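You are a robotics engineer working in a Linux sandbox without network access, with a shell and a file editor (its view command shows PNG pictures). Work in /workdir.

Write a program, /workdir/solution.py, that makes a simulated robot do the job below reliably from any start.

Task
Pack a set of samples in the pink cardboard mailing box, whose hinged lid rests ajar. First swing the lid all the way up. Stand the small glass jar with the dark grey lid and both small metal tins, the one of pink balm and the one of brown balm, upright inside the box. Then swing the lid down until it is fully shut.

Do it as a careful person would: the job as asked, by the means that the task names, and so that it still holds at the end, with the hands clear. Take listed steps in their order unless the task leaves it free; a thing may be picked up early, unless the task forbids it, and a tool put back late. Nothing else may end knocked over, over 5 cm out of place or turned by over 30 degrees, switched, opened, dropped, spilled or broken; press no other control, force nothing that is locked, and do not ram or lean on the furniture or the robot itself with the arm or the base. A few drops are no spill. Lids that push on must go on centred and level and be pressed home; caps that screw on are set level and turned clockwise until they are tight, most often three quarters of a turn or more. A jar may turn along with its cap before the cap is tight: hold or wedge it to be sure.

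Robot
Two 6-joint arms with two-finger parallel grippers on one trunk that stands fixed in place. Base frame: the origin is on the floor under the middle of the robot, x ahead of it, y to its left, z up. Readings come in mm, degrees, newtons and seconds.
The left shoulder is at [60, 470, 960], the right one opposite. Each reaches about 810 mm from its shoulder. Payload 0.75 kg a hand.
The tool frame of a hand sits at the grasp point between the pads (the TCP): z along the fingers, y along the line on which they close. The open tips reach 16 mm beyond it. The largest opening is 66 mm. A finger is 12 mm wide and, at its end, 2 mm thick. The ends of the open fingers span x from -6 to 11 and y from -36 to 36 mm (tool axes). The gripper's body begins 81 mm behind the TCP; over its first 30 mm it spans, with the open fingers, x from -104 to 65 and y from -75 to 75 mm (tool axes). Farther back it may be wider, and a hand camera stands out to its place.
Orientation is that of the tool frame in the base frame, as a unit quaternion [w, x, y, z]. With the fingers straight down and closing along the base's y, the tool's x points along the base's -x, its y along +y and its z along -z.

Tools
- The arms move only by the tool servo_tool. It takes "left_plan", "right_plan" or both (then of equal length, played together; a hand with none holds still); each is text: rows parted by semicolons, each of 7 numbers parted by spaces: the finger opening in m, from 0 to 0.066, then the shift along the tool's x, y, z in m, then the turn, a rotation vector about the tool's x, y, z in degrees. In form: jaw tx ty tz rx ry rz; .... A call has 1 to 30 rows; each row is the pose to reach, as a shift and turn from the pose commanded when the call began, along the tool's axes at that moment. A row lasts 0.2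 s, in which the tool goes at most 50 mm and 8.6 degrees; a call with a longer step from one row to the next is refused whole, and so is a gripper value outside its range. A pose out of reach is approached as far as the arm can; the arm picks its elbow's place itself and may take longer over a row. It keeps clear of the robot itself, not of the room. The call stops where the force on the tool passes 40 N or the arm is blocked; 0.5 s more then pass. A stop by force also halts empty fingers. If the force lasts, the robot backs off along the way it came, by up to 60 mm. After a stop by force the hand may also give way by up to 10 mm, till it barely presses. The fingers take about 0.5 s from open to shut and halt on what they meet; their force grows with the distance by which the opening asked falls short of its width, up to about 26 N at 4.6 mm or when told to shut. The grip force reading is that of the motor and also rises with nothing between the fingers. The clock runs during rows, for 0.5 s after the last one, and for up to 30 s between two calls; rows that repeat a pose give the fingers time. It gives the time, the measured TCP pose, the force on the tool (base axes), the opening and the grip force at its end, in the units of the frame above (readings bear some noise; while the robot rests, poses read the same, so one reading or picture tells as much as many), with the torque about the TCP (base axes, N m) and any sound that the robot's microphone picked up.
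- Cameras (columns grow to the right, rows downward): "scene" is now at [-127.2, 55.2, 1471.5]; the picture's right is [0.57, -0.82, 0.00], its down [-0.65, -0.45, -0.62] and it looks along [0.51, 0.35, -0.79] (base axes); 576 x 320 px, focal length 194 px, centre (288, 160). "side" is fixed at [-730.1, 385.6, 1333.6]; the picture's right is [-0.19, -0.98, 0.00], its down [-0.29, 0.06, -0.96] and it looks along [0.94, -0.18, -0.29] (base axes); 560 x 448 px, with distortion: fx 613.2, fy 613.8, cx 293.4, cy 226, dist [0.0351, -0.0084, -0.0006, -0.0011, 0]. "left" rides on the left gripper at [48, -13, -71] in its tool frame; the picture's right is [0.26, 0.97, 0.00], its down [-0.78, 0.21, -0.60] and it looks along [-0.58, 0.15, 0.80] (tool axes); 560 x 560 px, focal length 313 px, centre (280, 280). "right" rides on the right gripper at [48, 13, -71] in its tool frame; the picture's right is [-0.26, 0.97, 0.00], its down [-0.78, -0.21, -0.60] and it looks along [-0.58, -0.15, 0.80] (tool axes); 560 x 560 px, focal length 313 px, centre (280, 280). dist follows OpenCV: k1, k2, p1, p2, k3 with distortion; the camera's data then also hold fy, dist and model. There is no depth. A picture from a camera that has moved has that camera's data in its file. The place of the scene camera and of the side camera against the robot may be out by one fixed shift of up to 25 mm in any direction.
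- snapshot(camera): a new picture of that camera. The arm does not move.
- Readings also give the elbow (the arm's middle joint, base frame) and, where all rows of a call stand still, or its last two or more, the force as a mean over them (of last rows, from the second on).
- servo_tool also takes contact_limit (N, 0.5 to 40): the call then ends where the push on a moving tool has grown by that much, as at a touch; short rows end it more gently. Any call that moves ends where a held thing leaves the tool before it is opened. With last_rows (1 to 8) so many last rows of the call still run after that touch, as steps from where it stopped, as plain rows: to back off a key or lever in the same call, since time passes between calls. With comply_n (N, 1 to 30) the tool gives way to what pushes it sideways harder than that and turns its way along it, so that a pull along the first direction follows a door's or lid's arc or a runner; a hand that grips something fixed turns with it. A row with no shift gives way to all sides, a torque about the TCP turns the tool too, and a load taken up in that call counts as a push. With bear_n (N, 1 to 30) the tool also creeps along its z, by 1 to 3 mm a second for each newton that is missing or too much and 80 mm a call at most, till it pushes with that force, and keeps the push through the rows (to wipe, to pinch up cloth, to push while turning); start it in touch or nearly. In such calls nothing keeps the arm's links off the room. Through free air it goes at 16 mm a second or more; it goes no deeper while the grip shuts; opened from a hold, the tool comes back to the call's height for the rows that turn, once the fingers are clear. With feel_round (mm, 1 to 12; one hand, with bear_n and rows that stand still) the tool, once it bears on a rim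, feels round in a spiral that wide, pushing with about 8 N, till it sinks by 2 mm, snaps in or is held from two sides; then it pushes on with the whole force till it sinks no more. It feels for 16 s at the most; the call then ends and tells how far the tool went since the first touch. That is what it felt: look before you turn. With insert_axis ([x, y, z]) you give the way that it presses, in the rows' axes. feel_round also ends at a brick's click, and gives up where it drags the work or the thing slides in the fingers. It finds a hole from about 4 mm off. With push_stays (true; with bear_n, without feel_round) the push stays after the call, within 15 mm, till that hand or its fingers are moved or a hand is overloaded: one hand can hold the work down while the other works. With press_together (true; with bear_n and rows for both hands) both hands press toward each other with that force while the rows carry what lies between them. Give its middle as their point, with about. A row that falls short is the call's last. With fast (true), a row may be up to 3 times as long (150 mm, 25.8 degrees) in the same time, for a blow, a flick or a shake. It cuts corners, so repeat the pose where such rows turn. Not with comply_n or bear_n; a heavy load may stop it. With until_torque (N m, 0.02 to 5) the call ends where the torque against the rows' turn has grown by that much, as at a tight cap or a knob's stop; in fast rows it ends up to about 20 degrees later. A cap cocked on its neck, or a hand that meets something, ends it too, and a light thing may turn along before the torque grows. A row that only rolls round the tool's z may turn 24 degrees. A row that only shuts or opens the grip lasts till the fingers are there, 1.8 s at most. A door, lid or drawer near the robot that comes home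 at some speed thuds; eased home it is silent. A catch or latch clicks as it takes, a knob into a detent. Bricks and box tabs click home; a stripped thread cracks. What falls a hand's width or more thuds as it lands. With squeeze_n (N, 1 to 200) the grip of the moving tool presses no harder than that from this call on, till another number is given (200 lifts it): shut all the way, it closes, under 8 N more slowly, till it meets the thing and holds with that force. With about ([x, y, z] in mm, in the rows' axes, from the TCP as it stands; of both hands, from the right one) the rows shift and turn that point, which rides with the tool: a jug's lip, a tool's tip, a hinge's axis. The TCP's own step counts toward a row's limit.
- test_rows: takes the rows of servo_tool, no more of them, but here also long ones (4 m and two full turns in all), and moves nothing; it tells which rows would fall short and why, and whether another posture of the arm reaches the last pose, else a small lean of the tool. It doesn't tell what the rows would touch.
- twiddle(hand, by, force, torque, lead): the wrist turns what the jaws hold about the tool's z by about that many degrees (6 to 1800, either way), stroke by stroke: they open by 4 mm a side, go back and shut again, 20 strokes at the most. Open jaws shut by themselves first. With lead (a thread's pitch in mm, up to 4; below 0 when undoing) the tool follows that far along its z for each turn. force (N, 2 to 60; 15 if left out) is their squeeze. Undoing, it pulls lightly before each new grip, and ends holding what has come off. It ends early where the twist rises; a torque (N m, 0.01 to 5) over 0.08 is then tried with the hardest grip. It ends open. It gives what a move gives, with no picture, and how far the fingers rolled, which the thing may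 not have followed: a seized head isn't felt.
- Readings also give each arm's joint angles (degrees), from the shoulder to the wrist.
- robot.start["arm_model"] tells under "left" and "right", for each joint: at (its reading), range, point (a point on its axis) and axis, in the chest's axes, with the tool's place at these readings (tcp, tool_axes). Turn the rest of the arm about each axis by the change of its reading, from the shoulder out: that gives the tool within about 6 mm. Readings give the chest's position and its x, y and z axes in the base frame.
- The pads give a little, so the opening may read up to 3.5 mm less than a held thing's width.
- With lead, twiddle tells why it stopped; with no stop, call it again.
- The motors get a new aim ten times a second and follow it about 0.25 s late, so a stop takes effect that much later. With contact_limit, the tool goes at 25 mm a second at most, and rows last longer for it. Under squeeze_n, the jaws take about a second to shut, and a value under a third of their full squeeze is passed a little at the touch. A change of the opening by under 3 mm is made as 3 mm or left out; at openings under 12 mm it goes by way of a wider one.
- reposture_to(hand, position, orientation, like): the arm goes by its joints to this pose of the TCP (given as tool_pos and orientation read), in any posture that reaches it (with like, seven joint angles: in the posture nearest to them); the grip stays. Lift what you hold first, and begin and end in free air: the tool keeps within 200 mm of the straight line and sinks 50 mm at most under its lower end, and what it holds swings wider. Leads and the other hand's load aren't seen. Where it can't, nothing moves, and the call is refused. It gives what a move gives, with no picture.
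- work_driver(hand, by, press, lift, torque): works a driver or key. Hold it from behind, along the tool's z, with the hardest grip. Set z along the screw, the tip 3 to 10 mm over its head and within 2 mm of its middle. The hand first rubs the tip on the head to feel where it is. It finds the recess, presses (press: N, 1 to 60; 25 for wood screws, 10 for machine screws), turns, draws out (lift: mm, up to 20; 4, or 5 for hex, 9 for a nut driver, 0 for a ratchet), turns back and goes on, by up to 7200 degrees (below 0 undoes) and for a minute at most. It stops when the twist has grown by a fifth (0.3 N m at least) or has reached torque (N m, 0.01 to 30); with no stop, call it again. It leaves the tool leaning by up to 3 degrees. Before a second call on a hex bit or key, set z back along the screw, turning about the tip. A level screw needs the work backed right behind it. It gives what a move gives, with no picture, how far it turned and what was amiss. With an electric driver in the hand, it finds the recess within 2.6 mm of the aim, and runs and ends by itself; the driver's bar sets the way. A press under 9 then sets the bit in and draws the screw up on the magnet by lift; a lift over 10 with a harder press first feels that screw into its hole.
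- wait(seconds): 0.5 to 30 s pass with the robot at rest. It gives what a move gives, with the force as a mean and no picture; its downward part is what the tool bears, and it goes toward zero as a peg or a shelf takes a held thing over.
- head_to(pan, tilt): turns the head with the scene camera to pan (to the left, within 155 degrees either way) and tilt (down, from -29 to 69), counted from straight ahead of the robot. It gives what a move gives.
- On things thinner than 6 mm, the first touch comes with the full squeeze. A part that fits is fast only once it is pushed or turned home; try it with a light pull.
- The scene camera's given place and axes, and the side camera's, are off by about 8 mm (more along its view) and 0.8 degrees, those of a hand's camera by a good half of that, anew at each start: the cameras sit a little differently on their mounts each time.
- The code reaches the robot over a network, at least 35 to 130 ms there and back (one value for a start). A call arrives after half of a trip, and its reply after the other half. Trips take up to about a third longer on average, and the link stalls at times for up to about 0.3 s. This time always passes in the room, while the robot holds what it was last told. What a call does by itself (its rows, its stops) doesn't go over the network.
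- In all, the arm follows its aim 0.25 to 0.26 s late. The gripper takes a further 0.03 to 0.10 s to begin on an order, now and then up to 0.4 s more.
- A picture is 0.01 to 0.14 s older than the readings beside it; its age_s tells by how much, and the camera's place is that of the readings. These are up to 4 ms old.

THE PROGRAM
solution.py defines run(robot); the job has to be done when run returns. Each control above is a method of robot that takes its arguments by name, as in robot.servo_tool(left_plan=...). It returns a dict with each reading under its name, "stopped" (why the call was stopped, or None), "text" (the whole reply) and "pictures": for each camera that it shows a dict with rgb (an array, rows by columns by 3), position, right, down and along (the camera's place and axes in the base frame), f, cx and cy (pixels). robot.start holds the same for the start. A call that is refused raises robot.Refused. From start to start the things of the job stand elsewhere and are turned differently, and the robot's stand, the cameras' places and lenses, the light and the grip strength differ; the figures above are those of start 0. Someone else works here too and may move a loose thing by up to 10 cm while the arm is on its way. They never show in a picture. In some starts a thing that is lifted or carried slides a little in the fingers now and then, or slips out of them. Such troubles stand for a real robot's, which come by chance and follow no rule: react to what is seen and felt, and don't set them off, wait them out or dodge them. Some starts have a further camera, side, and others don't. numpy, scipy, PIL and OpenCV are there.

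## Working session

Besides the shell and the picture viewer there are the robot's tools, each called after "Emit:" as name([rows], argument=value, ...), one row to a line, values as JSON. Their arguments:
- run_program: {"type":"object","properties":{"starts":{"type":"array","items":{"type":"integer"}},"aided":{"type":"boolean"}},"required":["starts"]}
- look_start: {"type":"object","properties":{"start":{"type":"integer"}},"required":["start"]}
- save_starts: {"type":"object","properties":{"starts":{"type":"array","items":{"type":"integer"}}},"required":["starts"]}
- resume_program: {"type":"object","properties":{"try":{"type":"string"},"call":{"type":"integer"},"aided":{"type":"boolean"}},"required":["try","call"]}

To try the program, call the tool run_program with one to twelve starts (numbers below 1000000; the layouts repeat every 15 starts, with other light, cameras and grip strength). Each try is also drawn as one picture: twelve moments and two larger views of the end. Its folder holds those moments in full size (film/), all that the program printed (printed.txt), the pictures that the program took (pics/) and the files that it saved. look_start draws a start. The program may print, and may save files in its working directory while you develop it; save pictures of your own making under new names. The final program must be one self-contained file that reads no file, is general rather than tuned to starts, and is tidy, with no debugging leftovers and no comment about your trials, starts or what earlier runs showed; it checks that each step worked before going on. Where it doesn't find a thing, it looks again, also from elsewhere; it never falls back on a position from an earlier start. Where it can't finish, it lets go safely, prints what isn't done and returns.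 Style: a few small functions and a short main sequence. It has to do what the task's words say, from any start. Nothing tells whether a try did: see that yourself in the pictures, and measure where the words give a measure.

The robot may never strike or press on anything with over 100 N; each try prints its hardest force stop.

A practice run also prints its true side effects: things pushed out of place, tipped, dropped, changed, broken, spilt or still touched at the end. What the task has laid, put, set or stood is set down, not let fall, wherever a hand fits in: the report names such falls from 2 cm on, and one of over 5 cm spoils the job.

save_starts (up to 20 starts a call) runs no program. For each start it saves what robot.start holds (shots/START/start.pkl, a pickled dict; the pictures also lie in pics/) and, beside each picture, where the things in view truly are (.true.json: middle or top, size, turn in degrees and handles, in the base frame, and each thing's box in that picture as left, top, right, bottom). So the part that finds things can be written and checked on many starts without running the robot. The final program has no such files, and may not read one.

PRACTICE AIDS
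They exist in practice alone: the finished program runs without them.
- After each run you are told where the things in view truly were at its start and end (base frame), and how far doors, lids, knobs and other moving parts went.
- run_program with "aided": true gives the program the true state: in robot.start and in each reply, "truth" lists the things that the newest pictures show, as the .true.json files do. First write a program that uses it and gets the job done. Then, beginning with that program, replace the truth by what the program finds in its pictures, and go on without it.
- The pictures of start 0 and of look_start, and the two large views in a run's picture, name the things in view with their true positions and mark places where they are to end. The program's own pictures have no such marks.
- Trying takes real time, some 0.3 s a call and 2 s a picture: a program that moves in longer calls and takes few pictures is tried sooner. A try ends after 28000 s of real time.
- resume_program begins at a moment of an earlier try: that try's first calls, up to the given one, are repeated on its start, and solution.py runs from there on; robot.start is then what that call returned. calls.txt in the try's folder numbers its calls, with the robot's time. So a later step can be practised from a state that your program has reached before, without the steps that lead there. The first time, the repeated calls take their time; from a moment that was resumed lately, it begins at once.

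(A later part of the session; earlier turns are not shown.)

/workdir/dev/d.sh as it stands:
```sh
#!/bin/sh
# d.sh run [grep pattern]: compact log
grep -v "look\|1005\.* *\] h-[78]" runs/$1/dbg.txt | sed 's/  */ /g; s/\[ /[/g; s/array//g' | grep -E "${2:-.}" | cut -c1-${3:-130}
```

Emit:
run_program(starts=[211,213,215,216,218,221,222,223,228,232])

```text
start 211: the program ran to its end; ended at 545 s after 476 calls; force stops 0; side effects: balm tin tipped; balm tin on the floor; balm tin was dropped, not set down; picture: runs/018_start211/film.png
truly, at the start (base frame, mm): pink mailer lid middle [453.0, 330.0, 847.0], turned to 29.3 degrees (shut 0.0, open 130.0); sample jar middle [410.0, 110.0, 774.0], turned -90.0 degrees; pink mailer inside top [450.0, 330.0, 753.0], turned -90.0 degrees; balm tin middle [411.0, 35.0, 771.0], turned 174.0 degrees; balm tin middle [489.0, 123.0, 771.0], turned -85.0 degrees; glass cleaner spray trigger middle [480.0, -253.0, 975.0], turned to -0.0 degrees (shut 0.0, open 20.0); glass cleaner spray middle [480.0, -290.0, 885.0], turned -90.0 degrees; card reader middle [530.0, -460.0, 761.0], turned -78.0 degrees; pink mailer middle [450.0, 330.0, 780.0], turned -90.0 degrees; lid middle [410.0, 110.0, 795.0], turned -90.0 degrees; airbrush compressor vent valve middle [693.0, -150.0, 939.0], turned to 0.0 degrees (shut 0.0, open 90.0)
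truly, at the end (base frame, mm): pink mailer lid middle [561.0, 330.0, 866.0], turned to 130.0 degrees (shut 0.0, open 130.0); sample jar middle [449.0, 385.0, 777.0], turned -43.0 degrees; pink mailer inside top [451.0, 330.0, 753.0], turned -90.0 degrees; balm tin middle [388.0, 453.0, 21.0], turned -122.0 degrees; balm tin middle [450.0, 326.0, 774.0], turned -83.0 degrees; glass cleaner spray trigger middle [480.0, -253.0, 975.0], turned to -0.0 degrees (shut 0.0, open 20.0); lid middle [449.0, 385.0, 798.0], turned -43.0 degrees; glass cleaner spray middle [480.0, -290.0, 885.0], turned -90.0 degrees; pink mailer middle [451.0, 330.0, 780.0], turned -90.0 degrees; card reader middle [530.0, -460.0, 761.0], turned -78.0 degrees; eye shadow palette middle [550.0, 540.0, 756.0], turned -84.0 degrees; eye shadow palette lid middle [606.0, 546.0, 805.0], turned to 105.0 degrees (shut 0.0, open 125.0); lip gloss middle [530.0, 690.0, 802.0], turned -90.0 degrees; lip gloss middle [500.0, 730.0, 802.0], turned -90.0 degrees
truly, parts that move: pink mailer lid turns from 0 (shut) to 130 (open) degrees: 29.3 at the start, 29.3 to 130 on the way, 130 at the end; glass cleaner spray trigger turns from 0 (shut) to 20 (open) degrees: -0 at the start, -0 to -0 on the way, -0 at the end; airbrush compressor vent valve turns from 0 (shut) to 90 (open) degrees: 0 at the start, 0 to 0 on the way, 0 at the end; eye shadow palette lid turns from 0 (shut) to 125 (open) degrees: 105 at the start, 105 to 105 on the way, 105 at the end; bulb mirror power switch slides from 0 (shut) to 18 (open) mm: 0 at the start, 0 to 0 on the way, 0 at the end; airbrush air slider slides from 0 (shut) to 18 (open) mm: 0 at the start, 0 to 0 on the way, 0 at the end; airbrush compressor power switch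 slides from 0 (shut) to 18 (open) mm: 0 at the start, 0 to 0 on the way, 0 at the end
Trying again: the left arm was stopped: stopped in row 8 (left hand): the held thing left the tool; the commanded pose is now the measured one
Trying again: the left arm was stopped: stopped in row 8 (left hand): the held thing left the tool; the commanded pose is now the measured one
Trying again: the left arm was stopped: stopped in row 8 (left hand): the held thing left the tool; the commanded pose is now the measured one
Not done: pack the samples, shut the lid (not standing in the box: tin of pink balm).

start 213: the program ran to its end; ended at 331 s after 249 calls; force stops 1, the hardest at 40 N; side effects: none; picture: runs/018_start213/film.png
truly, at the start (base frame, mm): pink mailer lid middle [353.0, 330.0, 847.0], turned to 29.3 degrees (shut 0.0, open 130.0); sample jar middle [310.0, 110.0, 774.0], turned -90.0 degrees; pink mailer inside top [350.0, 330.0, 753.0], turned -90.0 degrees; balm tin middle [303.0, -160.0, 771.0], turned -17.0 degrees; balm tin middle [310.0, 182.0, 771.0], turned 83.0 degrees; glass cleaner spray trigger middle [380.0, -253.0, 975.0], turned to -0.0 degrees (shut 0.0, open 20.0); glass cleaner spray middle [380.0, -290.0, 885.0], turned -90.0 degrees; card reader middle [430.0, -460.0, 761.0], turned -78.0 degrees; airbrush compressor vent valve middle [593.0, -150.0, 939.0], turned to 0.0 degrees (shut 0.0, open 90.0); card reader charger middle [680.0, -450.0, 768.0], turned -90.0 degrees; eye shadow palette lid middle [506.0, 546.0, 805.0], turned to 105.0 degrees (shut 0.0, open 125.0); pink mailer middle [350.0, 330.0, 780.0], turned -90.0 degrees; airbrush compressor power switch middle [546.0, -111.0, 898.0],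 slid to 0.0 (shut 0.0, open 18.0); eye shadow palette middle [450.0, 540.0, 756.0], turned -84.0 degrees; lip gloss middle [430.0, 690.0, 802.0], turned -90.0 degrees; bulb mirror middle [690.0, 470.0, 985.0], turned -90.0 degrees
truly, at the end (base frame, mm): pink mailer lid middle [347.0, 329.0, 812.0], turned to -0.0 degrees (shut 0.0, open 130.0); sample jar middle [352.0, 388.0, 777.0], turned -84.0 degrees; balm tin middle [358.0, 326.0, 774.0], turned 131.0 degrees; balm tin middle [360.0, 269.0, 774.0], turned 83.0 degrees; lid middle [352.0, 388.0, 798.0], turned -84.0 degrees; glass cleaner spray trigger middle [380.0, -253.0, 975.0], turned to -0.0 degrees (shut 0.0, open 20.0); eye shadow palette lid middle [506.0, 546.0, 805.0], turned to 105.0 degrees (shut 0.0, open 125.0); pink mailer middle [353.0, 329.0, 780.0], turned -90.0 degrees; eye shadow palette middle [450.0, 540.0, 756.0], turned -84.0 degrees; lip gloss middle [430.0, 690.0, 802.0], turned -90.0 degrees; glass cleaner spray middle [380.0, -290.0, 885.0], turned -90.0 degrees; lip gloss middle [400.0, 730.0, 802.0], turned -90.0 degrees; card reader middle [430.0, -460.0, 761.0], turned -78.0 degrees; bulb mirror middle [690.0, 470.0, 985.0], turned -90.0 degrees; lip gloss middle [430.0, 770.0, 802.0], turned -90.0 degrees; bulb mirror power switch middle [616.0, 619.0, 800.0], slid to 0.0 (shut 0.0, open 18.0)
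truly, parts that move: pink mailer lid turns from 0 (shut) to 130 (open) degrees: 29.3 at the start, -0 to 130 on the way, -0 at the end; glass cleaner spray trigger turns from 0 (shut) to 20 (open) degrees: -0 at the start, -0 to -0 on the way, -0 at the end; airbrush compressor vent valve turns from 0 (shut) to 90 (open) degrees: 0 at the start, 0 to 0 on the way, 0 at the end; eye shadow palette lid turns from 0 (shut) to 125 (open) degrees: 105 at the start, 105 to 105 on the way, 105 at the end; airbrush compressor power switch slides from 0 (shut) to 18 (open) mm: 0 at the start, 0 to 0 on the way, 0 at the end; bulb mirror power switch slides from 0 (shut) to 18 (open) mm: 0 at the start, 0 to 0 on the way, 0 at the end; airbrush air slider slides from 0 (shut) to 18 (open) mm: 0 at the start, 0 to 0 on the way, 0 at the end; mirror table blushers drawer slides from 0 (shut) to 330 (open) mm: 0 at the start, 0 to 0 on the way, 0 at the end
Trying again: the tin of pink balm is not where it was
Done: the samples stand in the box and its lid is shut.

start 215: the program ran to its end; ended at 266 s after 179 calls; force stops 0; side effects: none; picture: runs/018_start215/film.png
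truly, at the start (base frame, mm): pink mailer lid middle [403.0, 330.0, 847.0], turned to 29.3 degrees (shut 0.0, open 130.0); sample jar middle [360.0, 110.0, 774.0], turned -90.0 degrees; pink mailer inside top [400.0, 330.0, 753.0], turned -90.0 degrees; balm tin middle [346.0, -13.0, 771.0], turned 103.0 degrees; balm tin middle [469.0, 188.0, 771.0], turned 164.0 degrees; glass cleaner spray trigger middle [430.0, -253.0, 975.0], turned to -0.0 degrees (shut 0.0, open 20.0); glass cleaner spray middle [430.0, -290.0, 885.0], turned -90.0 degrees; card reader middle [480.0, -460.0, 761.0], turned -78.0 degrees; pink mailer middle [400.0, 330.0, 780.0], turned -90.0 degrees; eye shadow palette lid middle [556.0, 546.0, 805.0], turned to 105.0 degrees (shut 0.0, open 125.0); airbrush compressor vent valve middle [643.0, -150.0, 939.0], turned to 0.0 degrees (shut 0.0, open 90.0); eye shadow palette middle [500.0, 540.0, 756.0], turned -84.0 degrees; lip gloss middle [480.0, 690.0, 802.0], turned -90.0 degrees; card reader charger middle [730.0, -450.0, 768.0], turned -90.0 degrees; airbrush compressor power switch middle [596.0, -111.0, 898.0], slid to 0.0 (shut 0.0, open 18.0); lip gloss middle [450.0, 730.0, 802.0], turned -90.0 degrees
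truly, at the end (base frame, mm): pink mailer lid middle [396.0, 329.0, 812.0], turned to -0.0 degrees (shut 0.0, open 130.0); sample jar middle [402.0, 382.0, 777.0], turned -90.0 degrees; balm tin middle [403.0, 323.0, 774.0], turned 113.0 degrees; balm tin middle [403.0, 269.0, 774.0], turned -16.0 degrees; lid middle [402.0, 382.0, 798.0], turned -90.0 degrees; pink mailer middle [402.0, 329.0, 780.0], turned -90.0 degrees; eye shadow palette lid middle [556.0, 546.0, 805.0], turned to 105.0 degrees (shut 0.0, open 125.0); eye shadow palette middle [500.0, 540.0, 756.0], turned -84.0 degrees; glass cleaner spray trigger middle [430.0, -253.0, 975.0], turned to -0.0 degrees (shut 0.0, open 20.0); lip gloss middle [480.0, 690.0, 802.0], turned -90.0 degrees; lip gloss middle [450.0, 730.0, 802.0], turned -90.0 degrees; glass cleaner spray middle [430.0, -290.0, 885.0], turned -90.0 degrees; bulb mirror middle [740.0, 470.0, 985.0], turned -90.0 degrees; lip gloss middle [480.0, 770.0, 802.0], turned -90.0 degrees; card reader middle [480.0, -460.0, 761.0], turned -78.0 degrees; microfibre cloth middle [585.0, 167.0, 753.0], its own corners [[512.0, 246.0, 754.0], [508.0, 99.0, 753.0], [655.0, 91.0, 755.0], [659.0, 238.0, 754.0]], 100% lying open
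truly, parts that move: pink mailer lid turns from 0 (shut) to 130 (open) degrees: 29.3 at the start, -0 to 130 on the way, -0 at the end; glass cleaner spray trigger turns from 0 (shut) to 20 (open) degrees: -0 at the start, -0 to -0 on the way, -0 at the end; eye shadow palette lid turns from 0 (shut) to 125 (open) degrees: 105 at the start, 105 to 105 on the way, 105 at the end; airbrush compressor vent valve turns from 0 (shut) to 90 (open) degrees: 0 at the start, 0 to 0 on the way, 0 at the end; airbrush compressor power switch slides from 0 (shut) to 18 (open) mm: 0 at the start, 0 to 0 on the way, 0 at the end; bulb mirror power switch slides from 0 (shut) to 18 (open) mm: 0 at the start, 0 to 0 on the way, 0 at the end; airbrush air slider slides from 0 (shut) to 18 (open) mm: 0 at the start, 0 to 0 on the way, 0 at the end; mirror table blushers drawer slides from 0 (shut) to 330 (open) mm: 0 at the start, 0 to 0 on the way, 0 at the end
Done: the samples stand in the box and its lid is shut.

start 216: the program ran to its end; ended at 325 s after 221 calls; force stops 0; side effects: none; picture: runs/018_start216/film.png
truly, at the start (base frame, mm): pink mailer lid middle [403.0, 330.0, 847.0], turned to 29.3 degrees (shut 0.0, open 130.0); sample jar middle [360.0, 110.0, 774.0], turned -90.0 degrees; pink mailer inside top [400.0, 330.0, 753.0], turned -90.0 degrees; balm tin middle [356.0, -103.0, 771.0], turned 154.0 degrees; balm tin middle [448.0, 192.0, 771.0], turned -180.0 degrees; lid middle [360.0, 110.0, 795.0], turned -90.0 degrees; airbrush air slider middle [504.0, 17.0, 864.0], slid to 0.0 (shut 0.0, open 18.0); airbrush middle [471.0, 25.0, 814.0], turned -120.0 degrees; glass cleaner spray trigger middle [430.0, -253.0, 975.0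], turned to -0.0 degrees (shut 0.0, open 20.0); airbrush holder middle [480.0, 20.0, 767.0], turned -120.0 degrees; air hose middle [471.0, -89.0, 763.0]; airbrush compressor power switch middle [596.0, -111.0, 898.0], slid to 0.0 (shut 0.0, open 18.0); glass cleaner spray middle [430.0, -290.0, 885.0], turned -90.0 degrees; pink mailer middle [400.0, 330.0, 780.0], turned -90.0 degrees; airbrush compressor vent valve middle [643.0, -150.0, 939.0], turned to 0.0 degrees (shut 0.0, open 90.0); microfibre cloth middle [585.0, 167.0, 753.0], its own corners [[512.0, 246.0, 754.0], [508.0, 99.0, 753.0], [655.0, 91.0, 755.0], [659.0, 238.0, 754.0]], 100% lying open
truly, at the end (base frame, mm): pink mailer lid middle [396.0, 329.0, 812.0], turned to -0.0 degrees (shut 0.0, open 130.0); sample jar middle [407.0, 381.0, 777.0], turned -88.0 degrees; balm tin middle [401.0, 322.0, 774.0], turned 170.0 degrees; balm tin middle [404.0, 265.0, 774.0], turned 0.0 degrees; lid middle [407.0, 381.0, 798.0], turned -88.0 degrees; pink mailer middle [402.0, 329.0, 780.0], turned -90.0 degrees; eye shadow palette lid middle [556.0, 546.0, 805.0], turned to 105.0 degrees (shut 0.0, open 125.0); eye shadow palette middle [500.0, 540.0, 756.0], turned -84.0 degrees; glass cleaner spray trigger middle [430.0, -253.0, 975.0], turned to -0.0 degrees (shut 0.0, open 20.0); lip gloss middle [480.0, 690.0, 802.0], turned -90.0 degrees; lip gloss middle [450.0, 730.0, 802.0], turned -90.0 degrees; glass cleaner spray middle [430.0, -290.0, 885.0], turned -90.0 degrees; bulb mirror middle [740.0, 470.0, 985.0], turned -90.0 degrees; lip gloss middle [480.0, 770.0, 802.0], turned -90.0 degrees; card reader middle [480.0, -460.0, 761.0], turned -78.0 degrees; microfibre cloth middle [585.0, 167.0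, 753.0], its own corners [[512.0, 246.0, 754.0], [508.0, 99.0, 753.0], [655.0, 91.0, 755.0], [659.0, 238.0, 754.0]], 100% lying open
truly, parts that move: pink mailer lid turns from 0 (shut) to 130 (open) degrees: 29.3 at the start, -0 to 130 on the way, -0 at the end; airbrush air slider slides from 0 (shut) to 18 (open) mm: 0 at the start, 0 to 0 on the way, 0 at the end; glass cleaner spray trigger turns from 0 (shut) to 20 (open) degrees: -0 at the start, -0 to -0 on the way, -0 at the end; airbrush compressor power switch slides from 0 (shut) to 18 (open) mm: 0 at the start, 0 to 0 on the way, 0 at the end; airbrush compressor vent valve turns from 0 (shut) to 90 (open) degrees: 0 at the start, 0 to 0 on the way, 0 at the end; eye shadow palette lid turns from 0 (shut) to 125 (open) degrees: 105 at the start, 105 to 105 on the way, 105 at the end; bulb mirror power switch slides from 0 (shut) to 18 (open) mm: 0 at the start, 0 to 0 on the way, 0 at the end; mirror table blushers drawer slides from 0 (shut) to 330 (open) mm: 0 at the start, 0 to 0 on the way, 0 at the end
Done: the samples stand in the box and its lid is shut.

start 218: the program ran to its end; ended at 346 s after 252 calls; force stops 0; side effects: none; picture: runs/018_start218/film.png
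truly, at the start (base frame, mm): pink mailer lid middle [403.0, 330.0, 847.0], turned to 29.3 degrees (shut 0.0, open 130.0); sample jar middle [360.0, 110.0, 774.0], turned -90.0 degrees; pink mailer inside top [400.0, 330.0, 753.0], turned -90.0 degrees; balm tin middle [367.0, -54.0, 771.0], turned 166.0 degrees; balm tin middle [442.0, 151.0, 771.0], turned -166.0 degrees; glass cleaner spray trigger middle [430.0, -253.0, 975.0], turned to -0.0 degrees (shut 0.0, open 20.0); glass cleaner spray middle [430.0, -290.0, 885.0], turned -90.0 degrees; card reader middle [480.0, -460.0, 761.0], turned -78.0 degrees; pink mailer middle [400.0, 330.0, 780.0], turned -90.0 degrees; lid middle [360.0, 110.0, 795.0], turned -90.0 degrees; airbrush compressor vent valve middle [643.0, -150.0, 939.0], turned to 0.0 degrees (shut 0.0, open 90.0); card reader charger middle [730.0, -450.0, 768.0], turned -90.0 degrees; airbrush compressor power switch middle [596.0, -111.0, 898.0], slid to 0.0 (shut 0.0, open 18.0); eye shadow palette lid middle [556.0, 546.0, 805.0], turned to 105.0 degrees (shut 0.0, open 125.0); eye shadow palette middle [500.0, 540.0, 756.0], turned -84.0 degrees
truly, at the end (base frame, mm): pink mailer lid middle [400.0, 327.0, 812.0], turned to -0.0 degrees (shut 0.0, open 130.0); sample jar middle [406.0, 383.0, 777.0], turned -74.0 degrees; balm tin middle [407.0, 323.0, 774.0], turned 100.0 degrees; balm tin middle [410.0, 266.0, 774.0], turned -133.0 degrees; lid middle [406.0, 383.0, 798.0], turned -74.0 degrees; pink mailer middle [406.0, 327.0, 780.0], turned -90.0 degrees; eye shadow palette lid middle [556.0, 546.0, 805.0], turned to 105.0 degrees (shut 0.0, open 125.0); glass cleaner spray trigger middle [430.0, -253.0, 975.0], turned to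 -0.0 degrees (shut 0.0, open 20.0); eye shadow palette middle [500.0, 540.0, 756.0], turned -84.0 degrees; lip gloss middle [480.0, 690.0, 802.0], turned -90.0 degrees; glass cleaner spray middle [430.0, -290.0, 885.0], turned -90.0 degrees; lip gloss middle [450.0, 730.0, 802.0], turned -90.0 degrees; bulb mirror middle [740.0, 470.0, 985.0], turned -90.0 degrees; lip gloss middle [480.0, 770.0, 802.0], turned -90.0 degrees; card reader middle [480.0, -460.0, 761.0], turned -78.0 degrees; microfibre cloth middle [585.0, 167.0, 753.0], its own corners [[512.0, 246.0, 754.0], [508.0, 99.0, 753.0], [655.0, 91.0, 755.0], [659.0, 238.0, 754.0]], 100% lying open
truly, parts that move: pink mailer lid turns from 0 (shut) to 130 (open) degrees: 29.3 at the start, -0 to 130 on the way, -0 at the end; glass cleaner spray trigger turns from 0 (shut) to 20 (open) degrees: -0 at the start, -0 to -0 on the way, -0 at the end; airbrush compressor vent valve turns from 0 (shut) to 90 (open) degrees: 0 at the start, 0 to 0 on the way, 0 at the end; airbrush compressor power switch slides from 0 (shut) to 18 (open) mm: 0 at the start, 0 to 0 on the way, 0 at the end; eye shadow palette lid turns from 0 (shut) to 125 (open) degrees: 105 at the start, 105 to 105 on the way, 105 at the end; bulb mirror power switch slides from 0 (shut) to 18 (open) mm: 0 at the start, 0 to 0 on the way, 0 at the end; airbrush air slider slides from 0 (shut) to 18 (open) mm: 0 at the start, 0 to 0 on the way, 0 at the end; mirror table blushers drawer slides from 0 (shut) to 330 (open) mm: 0 at the start, 0 to 0 on the way, 0 at the end
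Trying again: the tin of pink balm is not where it was
Done: the samples stand in the box and its lid is shut.

start 221: the program ran to its end; ended at 261 s after 175 calls; force stops 0; side effects: none; picture: runs/018_start221/film.png
truly, at the start (base frame, mm): pink mailer lid middle [403.0, 330.0, 847.0], turned to 29.3 degrees (shut 0.0, open 130.0); sample jar middle [360.0, 110.0, 774.0], turned -90.0 degrees; pink mailer inside top [400.0, 330.0, 753.0], turned -90.0 degrees; balm tin middle [379.0, 46.0, 771.0], turned -1.0 degrees; balm tin middle [442.0, 183.0, 771.0], turned -64.0 degrees; glass cleaner spray trigger middle [430.0, -253.0, 975.0], turned to -0.0 degrees (shut 0.0, open 20.0); glass cleaner spray middle [430.0, -290.0, 885.0], turned -90.0 degrees; card reader middle [480.0, -460.0, 761.0], turned -78.0 degrees; airbrush compressor vent valve middle [643.0, -150.0, 939.0], turned to 0.0 degrees (shut 0.0, open 90.0); pink mailer middle [400.0, 330.0, 780.0], turned -90.0 degrees; card reader charger middle [730.0, -450.0, 768.0], turned -90.0 degrees; airbrush compressor power switch middle [596.0, -111.0, 898.0], slid to 0.0 (shut 0.0, open 18.0)
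truly, at the end (base frame, mm): pink mailer lid middle [395.0, 329.0, 812.0], turned to -0.0 degrees (shut 0.0, open 130.0); sample jar middle [393.0, 381.0, 777.0], turned -105.0 degrees; balm tin middle [397.0, 327.0, 774.0], turned -78.0 degrees; balm tin middle [394.0, 264.0, 774.0], turned 115.0 degrees; lid middle [393.0, 381.0, 798.0], turned -105.0 degrees; pink mailer middle [401.0, 329.0, 780.0], turned -90.0 degrees; eye shadow palette lid middle [556.0, 546.0, 805.0], turned to 105.0 degrees (shut 0.0, open 125.0); eye shadow palette middle [500.0, 540.0, 756.0], turned -84.0 degrees; glass cleaner spray trigger middle [430.0, -253.0, 975.0], turned to -0.0 degrees (shut 0.0, open 20.0); lip gloss middle [480.0, 690.0, 802.0], turned -90.0 degrees; lip gloss middle [450.0, 730.0, 802.0], turned -90.0 degrees; glass cleaner spray middle [430.0, -290.0, 885.0], turned -90.0 degrees; lip gloss middle [480.0, 770.0, 802.0], turned -90.0 degrees; bulb mirror middle [740.0, 470.0, 985.0], turned -90.0 degrees; bulb mirror power switch middle [666.0, 619.0, 800.0], slid to 0.0 (shut 0.0, open 18.0); card reader middle [480.0, -460.0, 761.0], turned -78.0 degrees
truly, parts that move: pink mailer lid turns from 0 (shut) to 130 (open) degrees: 29.3 at the start, -0 to 130 on the way, -0 at the end; glass cleaner spray trigger turns from 0 (shut) to 20 (open) degrees: -0 at the start, -0 to -0 on the way, -0 at the end; airbrush compressor vent valve turns from 0 (shut) to 90 (open) degrees: 0 at the start, 0 to 0 on the way, 0 at the end; airbrush compressor power switch slides from 0 (shut) to 18 (open) mm: 0 at the start, 0 to 0 on the way, 0 at the end; eye shadow palette lid turns from 0 (shut) to 125 (open) degrees: 105 at the start, 105 to 105 on the way,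 105 at the end; bulb mirror power switch slides from 0 (shut) to 18 (open) mm: 0 at the start, 0 to 0 on the way, 0 at the end; airbrush air slider slides from 0 (shut) to 18 (open) mm: 0 at the start, 0 to 0 on the way, 0 at the end
Done: the samples stand in the box and its lid is shut.

start 222: the program ran to its end; ended at 295 s after 197 calls; force stops 0; side effects: none; picture: runs/018_start222/film.png
truly, at the start (base frame, mm): pink mailer lid middle [403.0, 330.0, 847.0], turned to 29.3 degrees (shut 0.0, open 130.0); sample jar middle [360.0, 110.0, 774.0], turned -90.0 degrees; pink mailer inside top [400.0, 330.0, 753.0], turned -90.0 degrees; balm tin middle [342.0, 4.0, 771.0], turned -95.0 degrees; balm tin middle [470.0, 191.0, 771.0], turned 101.0 degrees; glass cleaner spray trigger middle [430.0, -253.0, 975.0], turned to -0.0 degrees (shut 0.0, open 20.0); glass cleaner spray middle [430.0, -290.0, 885.0], turned -90.0 degrees; card reader middle [480.0, -460.0, 761.0], turned -78.0 degrees; pink mailer middle [400.0, 330.0, 780.0], turned -90.0 degrees; eye shadow palette lid middle [556.0, 546.0, 805.0], turned to 105.0 degrees (shut 0.0, open 125.0); lid middle [360.0, 110.0, 795.0], turned -90.0 degrees; eye shadow palette middle [500.0, 540.0, 756.0], turned -84.0 degrees; airbrush compressor vent valve middle [643.0, -150.0, 939.0], turned to 0.0 degrees (shut 0.0, open 90.0); card reader charger middle [730.0, -450.0, 768.0], turned -90.0 degrees; airbrush compressor power switch middle [596.0, -111.0, 898.0], slid to 0.0 (shut 0.0, open 18.0); lip gloss middle [480.0, 690.0, 802.0], turned -90.0 degrees
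truly, at the end (base frame, mm): pink mailer lid middle [394.0, 330.0, 812.0], turned to -0.0 degrees (shut 0.0, open 130.0); sample jar middle [397.0, 385.0, 777.0], turned 107.0 degrees; balm tin middle [392.0, 330.0, 774.0], turned -99.0 degrees; balm tin middle [399.0, 268.0, 774.0], turned -70.0 degrees; lid middle [397.0, 385.0, 798.0], turned 107.0 degrees; pink mailer middle [400.0, 330.0, 780.0], turned -89.0 degrees; eye shadow palette lid middle [556.0, 546.0, 805.0], turned to 105.0 degrees (shut 0.0, open 125.0); eye shadow palette middle [500.0, 540.0, 756.0], turned -84.0 degrees; glass cleaner spray trigger middle [430.0, -253.0, 975.0], turned to -0.0 degrees (shut 0.0, open 20.0); lip gloss middle [480.0, 690.0, 802.0], turned -90.0 degrees; glass cleaner spray middle [430.0, -290.0, 885.0], turned -90.0 degrees; lip gloss middle [450.0, 730.0, 802.0], turned -90.0 degrees; lip gloss middle [480.0, 770.0, 802.0], turned -90.0 degrees; bulb mirror middle [740.0, 470.0, 985.0], turned -90.0 degrees; bulb mirror power switch middle [666.0, 619.0, 800.0], slid to 0.0 (shut 0.0, open 18.0); card reader middle [480.0, -460.0, 761.0], turned -78.0 degrees
truly, parts that move: pink mailer lid turns from 0 (shut) to 130 (open) degrees: 29.3 at the start, -0 to 130 on the way, -0 at the end; glass cleaner spray trigger turns from 0 (shut) to 20 (open) degrees: -0 at the start, -0 to -0 on the way, -0 at the end; eye shadow palette lid turns from 0 (shut) to 125 (open) degrees: 105 at the start, 105 to 105 on the way, 105 at the end; airbrush compressor vent valve turns from 0 (shut) to 90 (open) degrees: 0 at the start, 0 to 0 on the way, 0 at the end; airbrush compressor power switch slides from 0 (shut) to 18 (open) mm: 0 at the start, 0 to 0 on the way,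 0 at the end; bulb mirror power switch slides from 0 (shut) to 18 (open) mm: 0 at the start, 0 to 0 on the way, 0 at the end; airbrush air slider slides from 0 (shut) to 18 (open) mm: 0 at the start, 0 to 0 on the way, 0 at the end; mirror table blushers drawer slides from 0 (shut) to 330 (open) mm: 0 at the start, 0 to 0 on the way, 0 at the end
Done: the samples stand in the box and its lid is shut.

start 223: the program ran to its end; ended at 273 s after 202 calls; force stops 0; side effects: none; picture: runs/018_start223/film.png
truly, at the start (base frame, mm): pink mailer lid middle [403.0, 330.0, 847.0], turned to 29.3 degrees (shut 0.0, open 130.0); sample jar middle [360.0, 110.0, 774.0], turned -90.0 degrees; pink mailer inside top [400.0, 330.0, 753.0], turned -90.0 degrees; balm tin middle [359.0, 33.0, 771.0], turned 167.0 degrees; balm tin middle [403.0, 174.0, 771.0], turned 80.0 degrees; glass cleaner spray trigger middle [430.0, -253.0, 975.0], turned to -0.0 degrees (shut 0.0, open 20.0); glass cleaner spray middle [430.0, -290.0, 885.0], turned -90.0 degrees; card reader middle [480.0, -460.0, 761.0], turned -78.0 degrees; pink mailer middle [400.0, 330.0, 780.0], turned -90.0 degrees; lid middle [360.0, 110.0, 795.0], turned -90.0 degrees; airbrush compressor vent valve middle [643.0, -150.0, 939.0], turned to 0.0 degrees (shut 0.0, open 90.0); eye shadow palette middle [500.0, 540.0, 756.0], turned -84.0 degrees; eye shadow palette lid middle [556.0, 546.0, 805.0], turned to 105.0 degrees (shut 0.0, open 125.0); card reader charger middle [730.0, -450.0, 768.0], turned -90.0 degrees; airbrush compressor power switch middle [596.0, -111.0, 898.0], slid to 0.0 (shut 0.0, open 18.0)
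truly, at the end (base frame, mm): pink mailer lid middle [395.0, 329.0, 812.0], turned to -0.0 degrees (shut 0.0, open 130.0); sample jar middle [395.0, 384.0, 777.0], turned -90.0 degrees; balm tin middle [402.0, 322.0, 774.0], turned -148.0 degrees; balm tin middle [405.0, 266.0, 774.0], turned 35.0 degrees; lid middle [395.0, 384.0, 798.0], turned -90.0 degrees; pink mailer middle [401.0, 329.0, 780.0], turned -89.0 degrees; eye shadow palette lid middle [556.0, 546.0, 805.0], turned to 105.0 degrees (shut 0.0, open 125.0); eye shadow palette middle [500.0, 540.0, 756.0], turned -84.0 degrees; glass cleaner spray trigger middle [430.0, -253.0, 975.0], turned to -0.0 degrees (shut 0.0, open 20.0); lip gloss middle [480.0, 690.0, 802.0], turned -90.0 degrees; lip gloss middle [450.0, 730.0, 802.0], turned -90.0 degrees; glass cleaner spray middle [430.0, -290.0, 885.0], turned -90.0 degrees; bulb mirror middle [740.0, 470.0, 985.0], turned -90.0 degrees; lip gloss middle [480.0, 770.0, 802.0], turned -90.0 degrees; card reader middle [480.0, -460.0, 761.0], turned -78.0 degrees; microfibre cloth middle [585.0, 167.0, 753.0], its own corners [[512.0, 246.0, 754.0], [508.0, 99.0, 753.0], [655.0, 91.0, 755.0], [659.0, 238.0, 754.0]], 100% lying open
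truly, parts that move: pink mailer lid turns from 0 (shut) to 130 (open) degrees: 29.3 at the start, -0 to 130 on the way, -0 at the end; glass cleaner spray trigger turns from 0 (shut) to 20 (open) degrees: -0 at the start, -0 to -0 on the way, -0 at the end; airbrush compressor vent valve turns from 0 (shut) to 90 (open) degrees: 0 at the start, 0 to 0 on the way, 0 at the end; eye shadow palette lid turns from 0 (shut) to 125 (open) degrees: 105 at the start, 105 to 105 on the way, 105 at the end; airbrush compressor power switch slides from 0 (shut) to 18 (open) mm: 0 at the start, 0 to 0 on the way, 0 at the end; bulb mirror power switch slides from 0 (shut) to 18 (open) mm: 0 at the start, 0 to 0 on the way, 0 at the end; airbrush air slider slides from 0 (shut) to 18 (open) mm: 0 at the start, 0 to 0 on the way, 0 at the end
Trying again: the tin of brown balm is not where it was
Done: the samples stand in the box and its lid is shut.

start 228: the program ran to its end; ended at 354 s after 287 calls; force stops 0; side effects: balm tin tipped; balm tin on the floor; balm tin was dropped, not set down; picture: runs/018_start228/film.png
truly, at the start (base frame, mm): pink mailer lid middle [353.0, 330.0, 847.0], turned to 29.3 degrees (shut 0.0, open 130.0); sample jar middle [310.0, 110.0, 774.0], turned -90.0 degrees; pink mailer inside top [350.0, 330.0, 753.0], turned -90.0 degrees; balm tin middle [303.0, -160.0, 771.0], turned -17.0 degrees; balm tin middle [310.0, 182.0, 771.0], turned 83.0 degrees; glass cleaner spray trigger middle [380.0, -253.0, 975.0], turned to -0.0 degrees (shut 0.0, open 20.0); glass cleaner spray middle [380.0, -290.0, 885.0], turned -90.0 degrees; card reader middle [430.0, -460.0, 761.0], turned -78.0 degrees; airbrush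 compressor vent valve middle [593.0, -150.0, 939.0], turned to 0.0 degrees (shut 0.0, open 90.0); card reader charger middle [680.0, -450.0, 768.0], turned -90.0 degrees; airbrush compressor power switch middle [546.0, -111.0, 898.0], slid to 0.0 (shut 0.0, open 18.0); eye shadow palette lid middle [506.0, 546.0, 805.0], turned to 105.0 degrees (shut 0.0, open 125.0); pink mailer middle [350.0, 330.0, 780.0], turned -90.0 degrees; airbrush compressor middle [620.0, -150.0, 840.0], turned -90.0 degrees; lip gloss middle [430.0, 690.0, 802.0], turned -90.0 degrees; eye shadow palette middle [450.0, 540.0, 756.0], turned -84.0 degrees
truly, at the end (base frame, mm): pink mailer lid middle [461.0, 330.0, 866.0], turned to 130.0 degrees (shut 0.0, open 130.0); sample jar middle [353.0, 388.0, 777.0], turned -95.0 degrees; pink mailer inside top [351.0, 330.0, 753.0], turned -90.0 degrees; balm tin middle [354.0, 328.0, 774.0], turned 103.0 degrees; balm tin middle [-373.0, 1410.0, 21.0], turned -31.0 degrees; glass cleaner spray trigger middle [380.0, -253.0, 975.0], turned to -0.0 degrees (shut 0.0, open 20.0); lid middle [353.0, 388.0, 798.0], turned -95.0 degrees; glass cleaner spray middle [380.0, -290.0, 885.0], turned -90.0 degrees; pink mailer middle [351.0, 330.0, 780.0], turned -90.0 degrees; card reader middle [430.0, -460.0, 761.0], turned -78.0 degrees; eye shadow palette lid middle [506.0, 546.0, 805.0], turned to 105.0 degrees (shut 0.0, open 125.0); eye shadow palette middle [450.0, 540.0, 756.0], turned -84.0 degrees; lip gloss middle [430.0, 690.0, 802.0], turned -90.0 degrees; lip gloss middle [400.0, 730.0, 802.0], turned -90.0 degrees; lip gloss middle [430.0, 770.0, 802.0], turned -90.0 degrees; bulb mirror middle [690.0, 470.0, 985.0], turned -90.0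 degrees
truly, parts that move: pink mailer lid turns from 0 (shut) to 130 (open) degrees: 29.3 at the start, 29.3 to 130 on the way, 130 at the end; glass cleaner spray trigger turns from 0 (shut) to 20 (open) degrees: -0 at the start, -0 to -0 on the way, -0 at the end; airbrush compressor vent valve turns from 0 (shut) to 90 (open) degrees: 0 at the start, 0 to 0 on the way, 0 at the end; airbrush compressor power switch slides from 0 (shut) to 18 (open) mm: 0 at the start, 0 to 0 on the way, 0 at the end; eye shadow palette lid turns from 0 (shut) to 125 (open) degrees: 105 at the start, 105 to 105 on the way, 105 at the end; bulb mirror power switch slides from 0 (shut) to 18 (open) mm: 0 at the start, 0 to 0 on the way, 0 at the end; airbrush air slider slides from 0 (shut) to 18 (open) mm: 0 at the start, 0 to 0 on the way, 0 at the end; mirror table blushers drawer slides from 0 (shut) to 330 (open) mm: 0 at the start, 0 to 0 on the way, 0 at the end
Trying again: the left arm was stopped: stopped in row 9 (left hand): the held thing left the tool; the commanded pose is now the measured one
Not done: pack the samples, shut the lid (not standing in the box: tin of brown balm).

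start 232: the program ran to its end; ended at 454 s after 344 calls; force stops 0; side effects: none; picture: runs/018_start232/film.png
truly, at the start (base frame, mm): pink mailer lid middle [403.0, 330.0, 847.0], turned to 29.3 degrees (shut 0.0, open 130.0); sample jar middle [360.0, 110.0, 774.0], turned -90.0 degrees; pink mailer inside top [400.0, 330.0, 753.0], turned -90.0 degrees; balm tin middle [369.0, -122.0, 771.0], turned 26.0 degrees; balm tin middle [471.0, 109.0, 771.0], turned 86.0 degrees; glass cleaner spray trigger middle [430.0, -253.0, 975.0], turned to -0.0 degrees (shut 0.0, open 20.0); glass cleaner spray middle [430.0, -290.0, 885.0], turned -90.0 degrees; card reader middle [480.0, -460.0, 761.0], turned -78.0 degrees; pink mailer middle [400.0, 330.0, 780.0], turned -90.0 degrees; lid middle [360.0, 110.0, 795.0], turned -90.0 degrees; airbrush compressor vent valve middle [643.0, -150.0, 939.0], turned to 0.0 degrees (shut 0.0, open 90.0); card reader charger middle [730.0, -450.0, 768.0], turned -90.0 degrees; airbrush compressor power switch middle [596.0, -111.0, 898.0], slid to 0.0 (shut 0.0, open 18.0)
truly, at the end (base frame, mm): pink mailer lid middle [396.0, 329.0, 812.0], turned to -0.0 degrees (shut 0.0, open 130.0); sample jar middle [401.0, 383.0, 777.0], turned -75.0 degrees; pink mailer inside top [402.0, 329.0, 753.0], turned -90.0 degrees; balm tin middle [401.0, 324.0, 774.0], turned 51.0 degrees; balm tin middle [402.0, 267.0, 774.0], turned 86.0 degrees; lid middle [401.0, 383.0, 798.0], turned -75.0 degrees; pink mailer middle [402.0, 329.0, 780.0], turned -90.0 degrees; eye shadow palette lid middle [556.0, 546.0, 805.0], turned to 105.0 degrees (shut 0.0, open 125.0); eye shadow palette middle [500.0,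 540.0, 756.0], turned -84.0 degrees; glass cleaner spray trigger middle [430.0, -253.0, 975.0], turned to -0.0 degrees (shut 0.0, open 20.0); lip gloss middle [480.0, 690.0, 802.0], turned -90.0 degrees; glass cleaner spray middle [430.0, -290.0, 885.0], turned -90.0 degrees; lip gloss middle [450.0, 730.0, 802.0], turned -90.0 degrees; bulb mirror middle [740.0, 470.0, 985.0], turned -90.0 degrees; lip gloss middle [480.0, 770.0, 802.0], turned -90.0 degrees; card reader middle [480.0, -460.0, 761.0], turned -78.0 degrees
truly, parts that move: pink mailer lid turns from 0 (shut) to 130 (open) degrees: 29.3 at the start, -0 to 130 on the way, -0 at the end; glass cleaner spray trigger turns from 0 (shut) to 20 (open) degrees: -0 at the start, -0 to -0 on the way, -0 at the end; airbrush compressor vent valve turns from 0 (shut) to 90 (open) degrees: 0 at the start, 0 to 0 on the way, 0 at the end; airbrush compressor power switch slides from 0 (shut) to 18 (open) mm: 0 at the start, 0 to 0 on the way, 0 at the end; eye shadow palette lid turns from 0 (shut) to 125 (open) degrees: 105 at the start, 105 to 105 on the way, 105 at the end; bulb mirror power switch slides from 0 (shut) to 18 (open) mm: 0 at the start, 0 to 0 on the way, 0 at the end; airbrush air slider slides from 0 (shut) to 18 (open) mm: 0 at the start, 0 to 0 on the way, 0 at the end; mirror table blushers drawer slides from 0 (shut) to 330 (open) mm: 0 at the start, 0 to 0 on the way, 0 at the end
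Trying again: the tin of pink balm is not where it was
Done: the samples stand in the box and its lid is shut.
```

```bash
cd /workdir; for r in 018_start211 018_start228 018_start213; do echo $r; grep -v "look\|1005\.* *\] h-[78]\|^box" runs/$r/dbg.txt | sed 's/  */ /g; s/\[ /[/g; s/array//g; s/ lid None//' | grep -B3 -A4 '!!.*stopped' | cut -c1-125; done; dev/d.sh 018_start211 '^plan|^survey' 120
```

```text
018_start211
 #88 l to [405.7 35.7 806.8] h-43 err [-0.4 0. -1.5] 0.2 w 64.3 F8
pick 24 [-1.3 0.6 -0.7]
 #90 l to [406.8 34. 782.4] h-43 err [-1.2 0.6 -0.3] 0.7 w 64.3 F18
 !! call 92 servo_tool stopped in row 8 (left hand): the held thing left the tool; the commanded pose is now the measured one
 #93 l to [406.7 32.7 885. ] h-43 err [-4.3 3.1 -19.2] 1.8 w 0.0 F3
PRINT Trying again: the left arm was stopped: stopped in row 8 (left hand): the held thing left the tool; the commanded pose 
 #94 l to [400.4 37.7 915.7] h-43 err [-2.5 1.9 -9. ] 1.4 w 0.0 F9
 #97 l to [394.3 42.7 960. ] h-43 err [-1.3 1. 1.2] 1.4 w 65.6 F11
--
 #198 l to [484.9 131.6 803.2] h-88 err [-1.4 0.8 -2.2] 0.8 w 65.6 F19
pick 24 [-0.3 -0.1 0.1]
 #200 l to [484.9 125.3 780.1] h-88 err [-0.3 1. -0.7] 0.5 w 65.6 F21
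 !! call 202 servo_tool stopped in row 8 (left hand): the held thing left the tool; the commanded pose is now the measured on
 #203 l to [485.7 125.1 885. ] h-88 err [-2.9 1.6 -21.6] 0.9 w 0.0 F4
PRINT Trying again: the left arm was stopped: stopped in row 8 (left hand): the held thing left the tool; the commanded pose 
 #204 l to [482.8 133.1 913. ] h-88 err [-1.5 1.2 -5.2] 0.6 w 0.0 F10
 #207 l to [481.8 134.9 960. ] h-88 err [-1. 0.9 -0.3] 0.7 w 65.6 F10
--
 #288 l to [465.6 143.7 806. ] h-103 err [0.6 -0.4 -0.2] 0.4 w 65.6 F8
pick 24 [-0.9 -0.3 0.4]
 #290 l to [464.7 143.4 782.5] h-103 err [-0.2 0.3 1.1] 0.3 w 65.6 F8
 !! call 292 servo_tool stopped in row 8 (left hand): the held thing left the tool; the commanded pose is now the measured on
 #293 l to [464.3 143.6 885. ] h-103 err [-1.6 0.8 -16.9] 0.6 w 0.0 F4
PRINT Trying again: the left arm was stopped: stopped in row 8 (left hand): the held thing left the tool; the commanded pose 
 #294 l to [463. 144.2 918.1] h-103 err [0.6 -0.6 -1.2] 0.3 w 0.0 F10
 #296 l to [463.1 143.9 960. ] h-103 err [0.1 0.2 -0.5] 0.3 w 65.9 F11
018_start228
 #182 l to [315.4 183.6 797.5] h-86 err [-1.4 -1.7 -0. ] 0.1 w 66.0 F5
pick 24 [-2.6 -0.1 1.7]
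 #184 l to [312.9 183.4 775.2] h-86 err [-0.2 -0.3 -0.2] 0.0 w 66.0 F7
 !! call 186 servo_tool stopped in row 9 (left hand): the held thing left the tool; the commanded pose is now the measured on
 #187 l to [312.6 183.4 877. ] h-86 err [0.9 -0.8 -4.4] 0.2 w 0.0 F4
PRINT Trying again: the left arm was stopped: stopped in row 9 (left hand): the held thing left the tool; the commanded pose 
 #188 l to [313.5 182.7 922.6] h-86 err [0.1 0.1 -0.2] 0.2 w 0.0 F9
packed {'glass jar': ([2., 60., 54.]), ' pink balm': ([5., -4., 45.])}
018_start213
 #58 l to [350.4 388. 775.5] h-86 err [0.8 -0.4 3.5] 0.4 w 50.8 F17
 #59 l to [350.4 388. 770.5] h-86 err [1.7 -0.8 4.9] 0.8 w 50.4 F23
 #60 l to [350.4 388. 765.5] h-86 err [2.2 -1. 7.2] 1.1 w 50.4 F31
 !! call 61 servo_tool stopped in row 5 (left hand): the force on the tool passed its limit at 40 N (the readings are from af
 #62 l to [350.4 388. 760.5] h-86 err [3. -1.1 12.4] 1.2 w 50.4 F9
 #63 l to [353.4 386.9 772.9] h-86 err [0.1 0.1 0. ] 0.2 w 50.4 F8
 #65 l to [354.5 386.7 842.8] h-86 err [0. -0.6 0.3] 0.5 w 64.3 F10
 #66 l to [354.5 386.1 960. ] h-86 err [0. -1.2 -0.7] 0.1 w 64.3 F9
survey {'glass jar': ([408., 118., 801.]), ' pink balm': ([411., 39., 792.]), 'brown balm': ([488., 129., 792.])} 856 [0
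plan left glass jar lean 8 room 24 [0. 56. 3.]
survey {' pink balm': ([412., 39., 793.]), 'brown balm': ([488., 130., 793.]), 'glass jar': ([440., 391., 805.])} 748 [0
plan left tin of pink balm lean 8 room 26 [-0. -4. 3.]
survey {' pink balm': ([643., -77., 793.]), 'brown balm': ([488., 134., 793.]), 'glass jar': ([440., 388., 805.])} 554 [
plan left tin of pink balm none; room -99
plan right tin of pink balm none; room -99
survey {'brown balm': ([487., 131., 792.]), 'glass jar': ([439., 391., 804.])} 578 [0.7 0. -0.1] [442. 333.8 750.1]
survey {'glass jar': ([439., 391., 804.]), 'brown balm': ([487., 131., 792.])} 1476 [0.7 0. 0.2] [442. 333.8 750.1]
survey {'glass jar': ([439., 391., 804.]), 'brown balm': ([487., 131., 792.])} 1872 [0.3 0. -0.6] [442. 333.8 750.1]
plan left tin of brown balm lean 15 room 26 [-0. -4. 3.]
survey {'brown balm': ([465., 150., 792.]), 'glass jar': ([440., 391., 804.])} 589 [1. 0. 0.1] [442.7 334.1 750. ]
survey {'glass jar': ([440., 391., 804.]), 'brown balm': ([465., 150., 792.])} 1544 [1.5 0. 0.4] [442.7 334.1 750. ]
survey {'glass jar': ([440., 391., 804.]), 'brown balm': ([465., 150., 792.])} 1926 [-0.1 0. -0.5] [442.7 334.1 750. ]
plan left tin of brown balm lean 0 room 24 [-0. -4. 3.]
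survey {'brown balm': ([457., 174., 792.]), 'glass jar': ([440., 390., 804.])} 519 [1.4 0. 0.2] [443.4 333.9 750. ]
survey {'glass jar': ([440., 390., 804.]), 'brown balm': ([457., 174., 792.])} 1438 [0.4 0. -0. ] [443.4 333.9 750. ]
survey {'glass jar': ([440., 390., 804.]), 'brown balm': ([457., 174., 792.])} 1860 [0.2 0. -0.8] [443.4 333.9 750. ]
plan left tin of brown balm lean 0 room 23 [-0. -4. 3.]
survey {'brown balm': ([444., 329., 795.]), 'glass jar': ([440., 391., 804.])} 324 [1.1 0. -0.1] [443.3 334.1 750.2]
survey {'glass jar': ([440., 391., 804.]), 'brown balm': ([444., 329., 795.])} 1328 [0.8 0. 0.2] [443.3 334.1 750.2]
survey {'glass jar': ([440., 391., 804.]), 'brown balm': ([444., 329., 795.])} 1757 [0.2 0. -0.8] [443.3 334.1 750.2]
```

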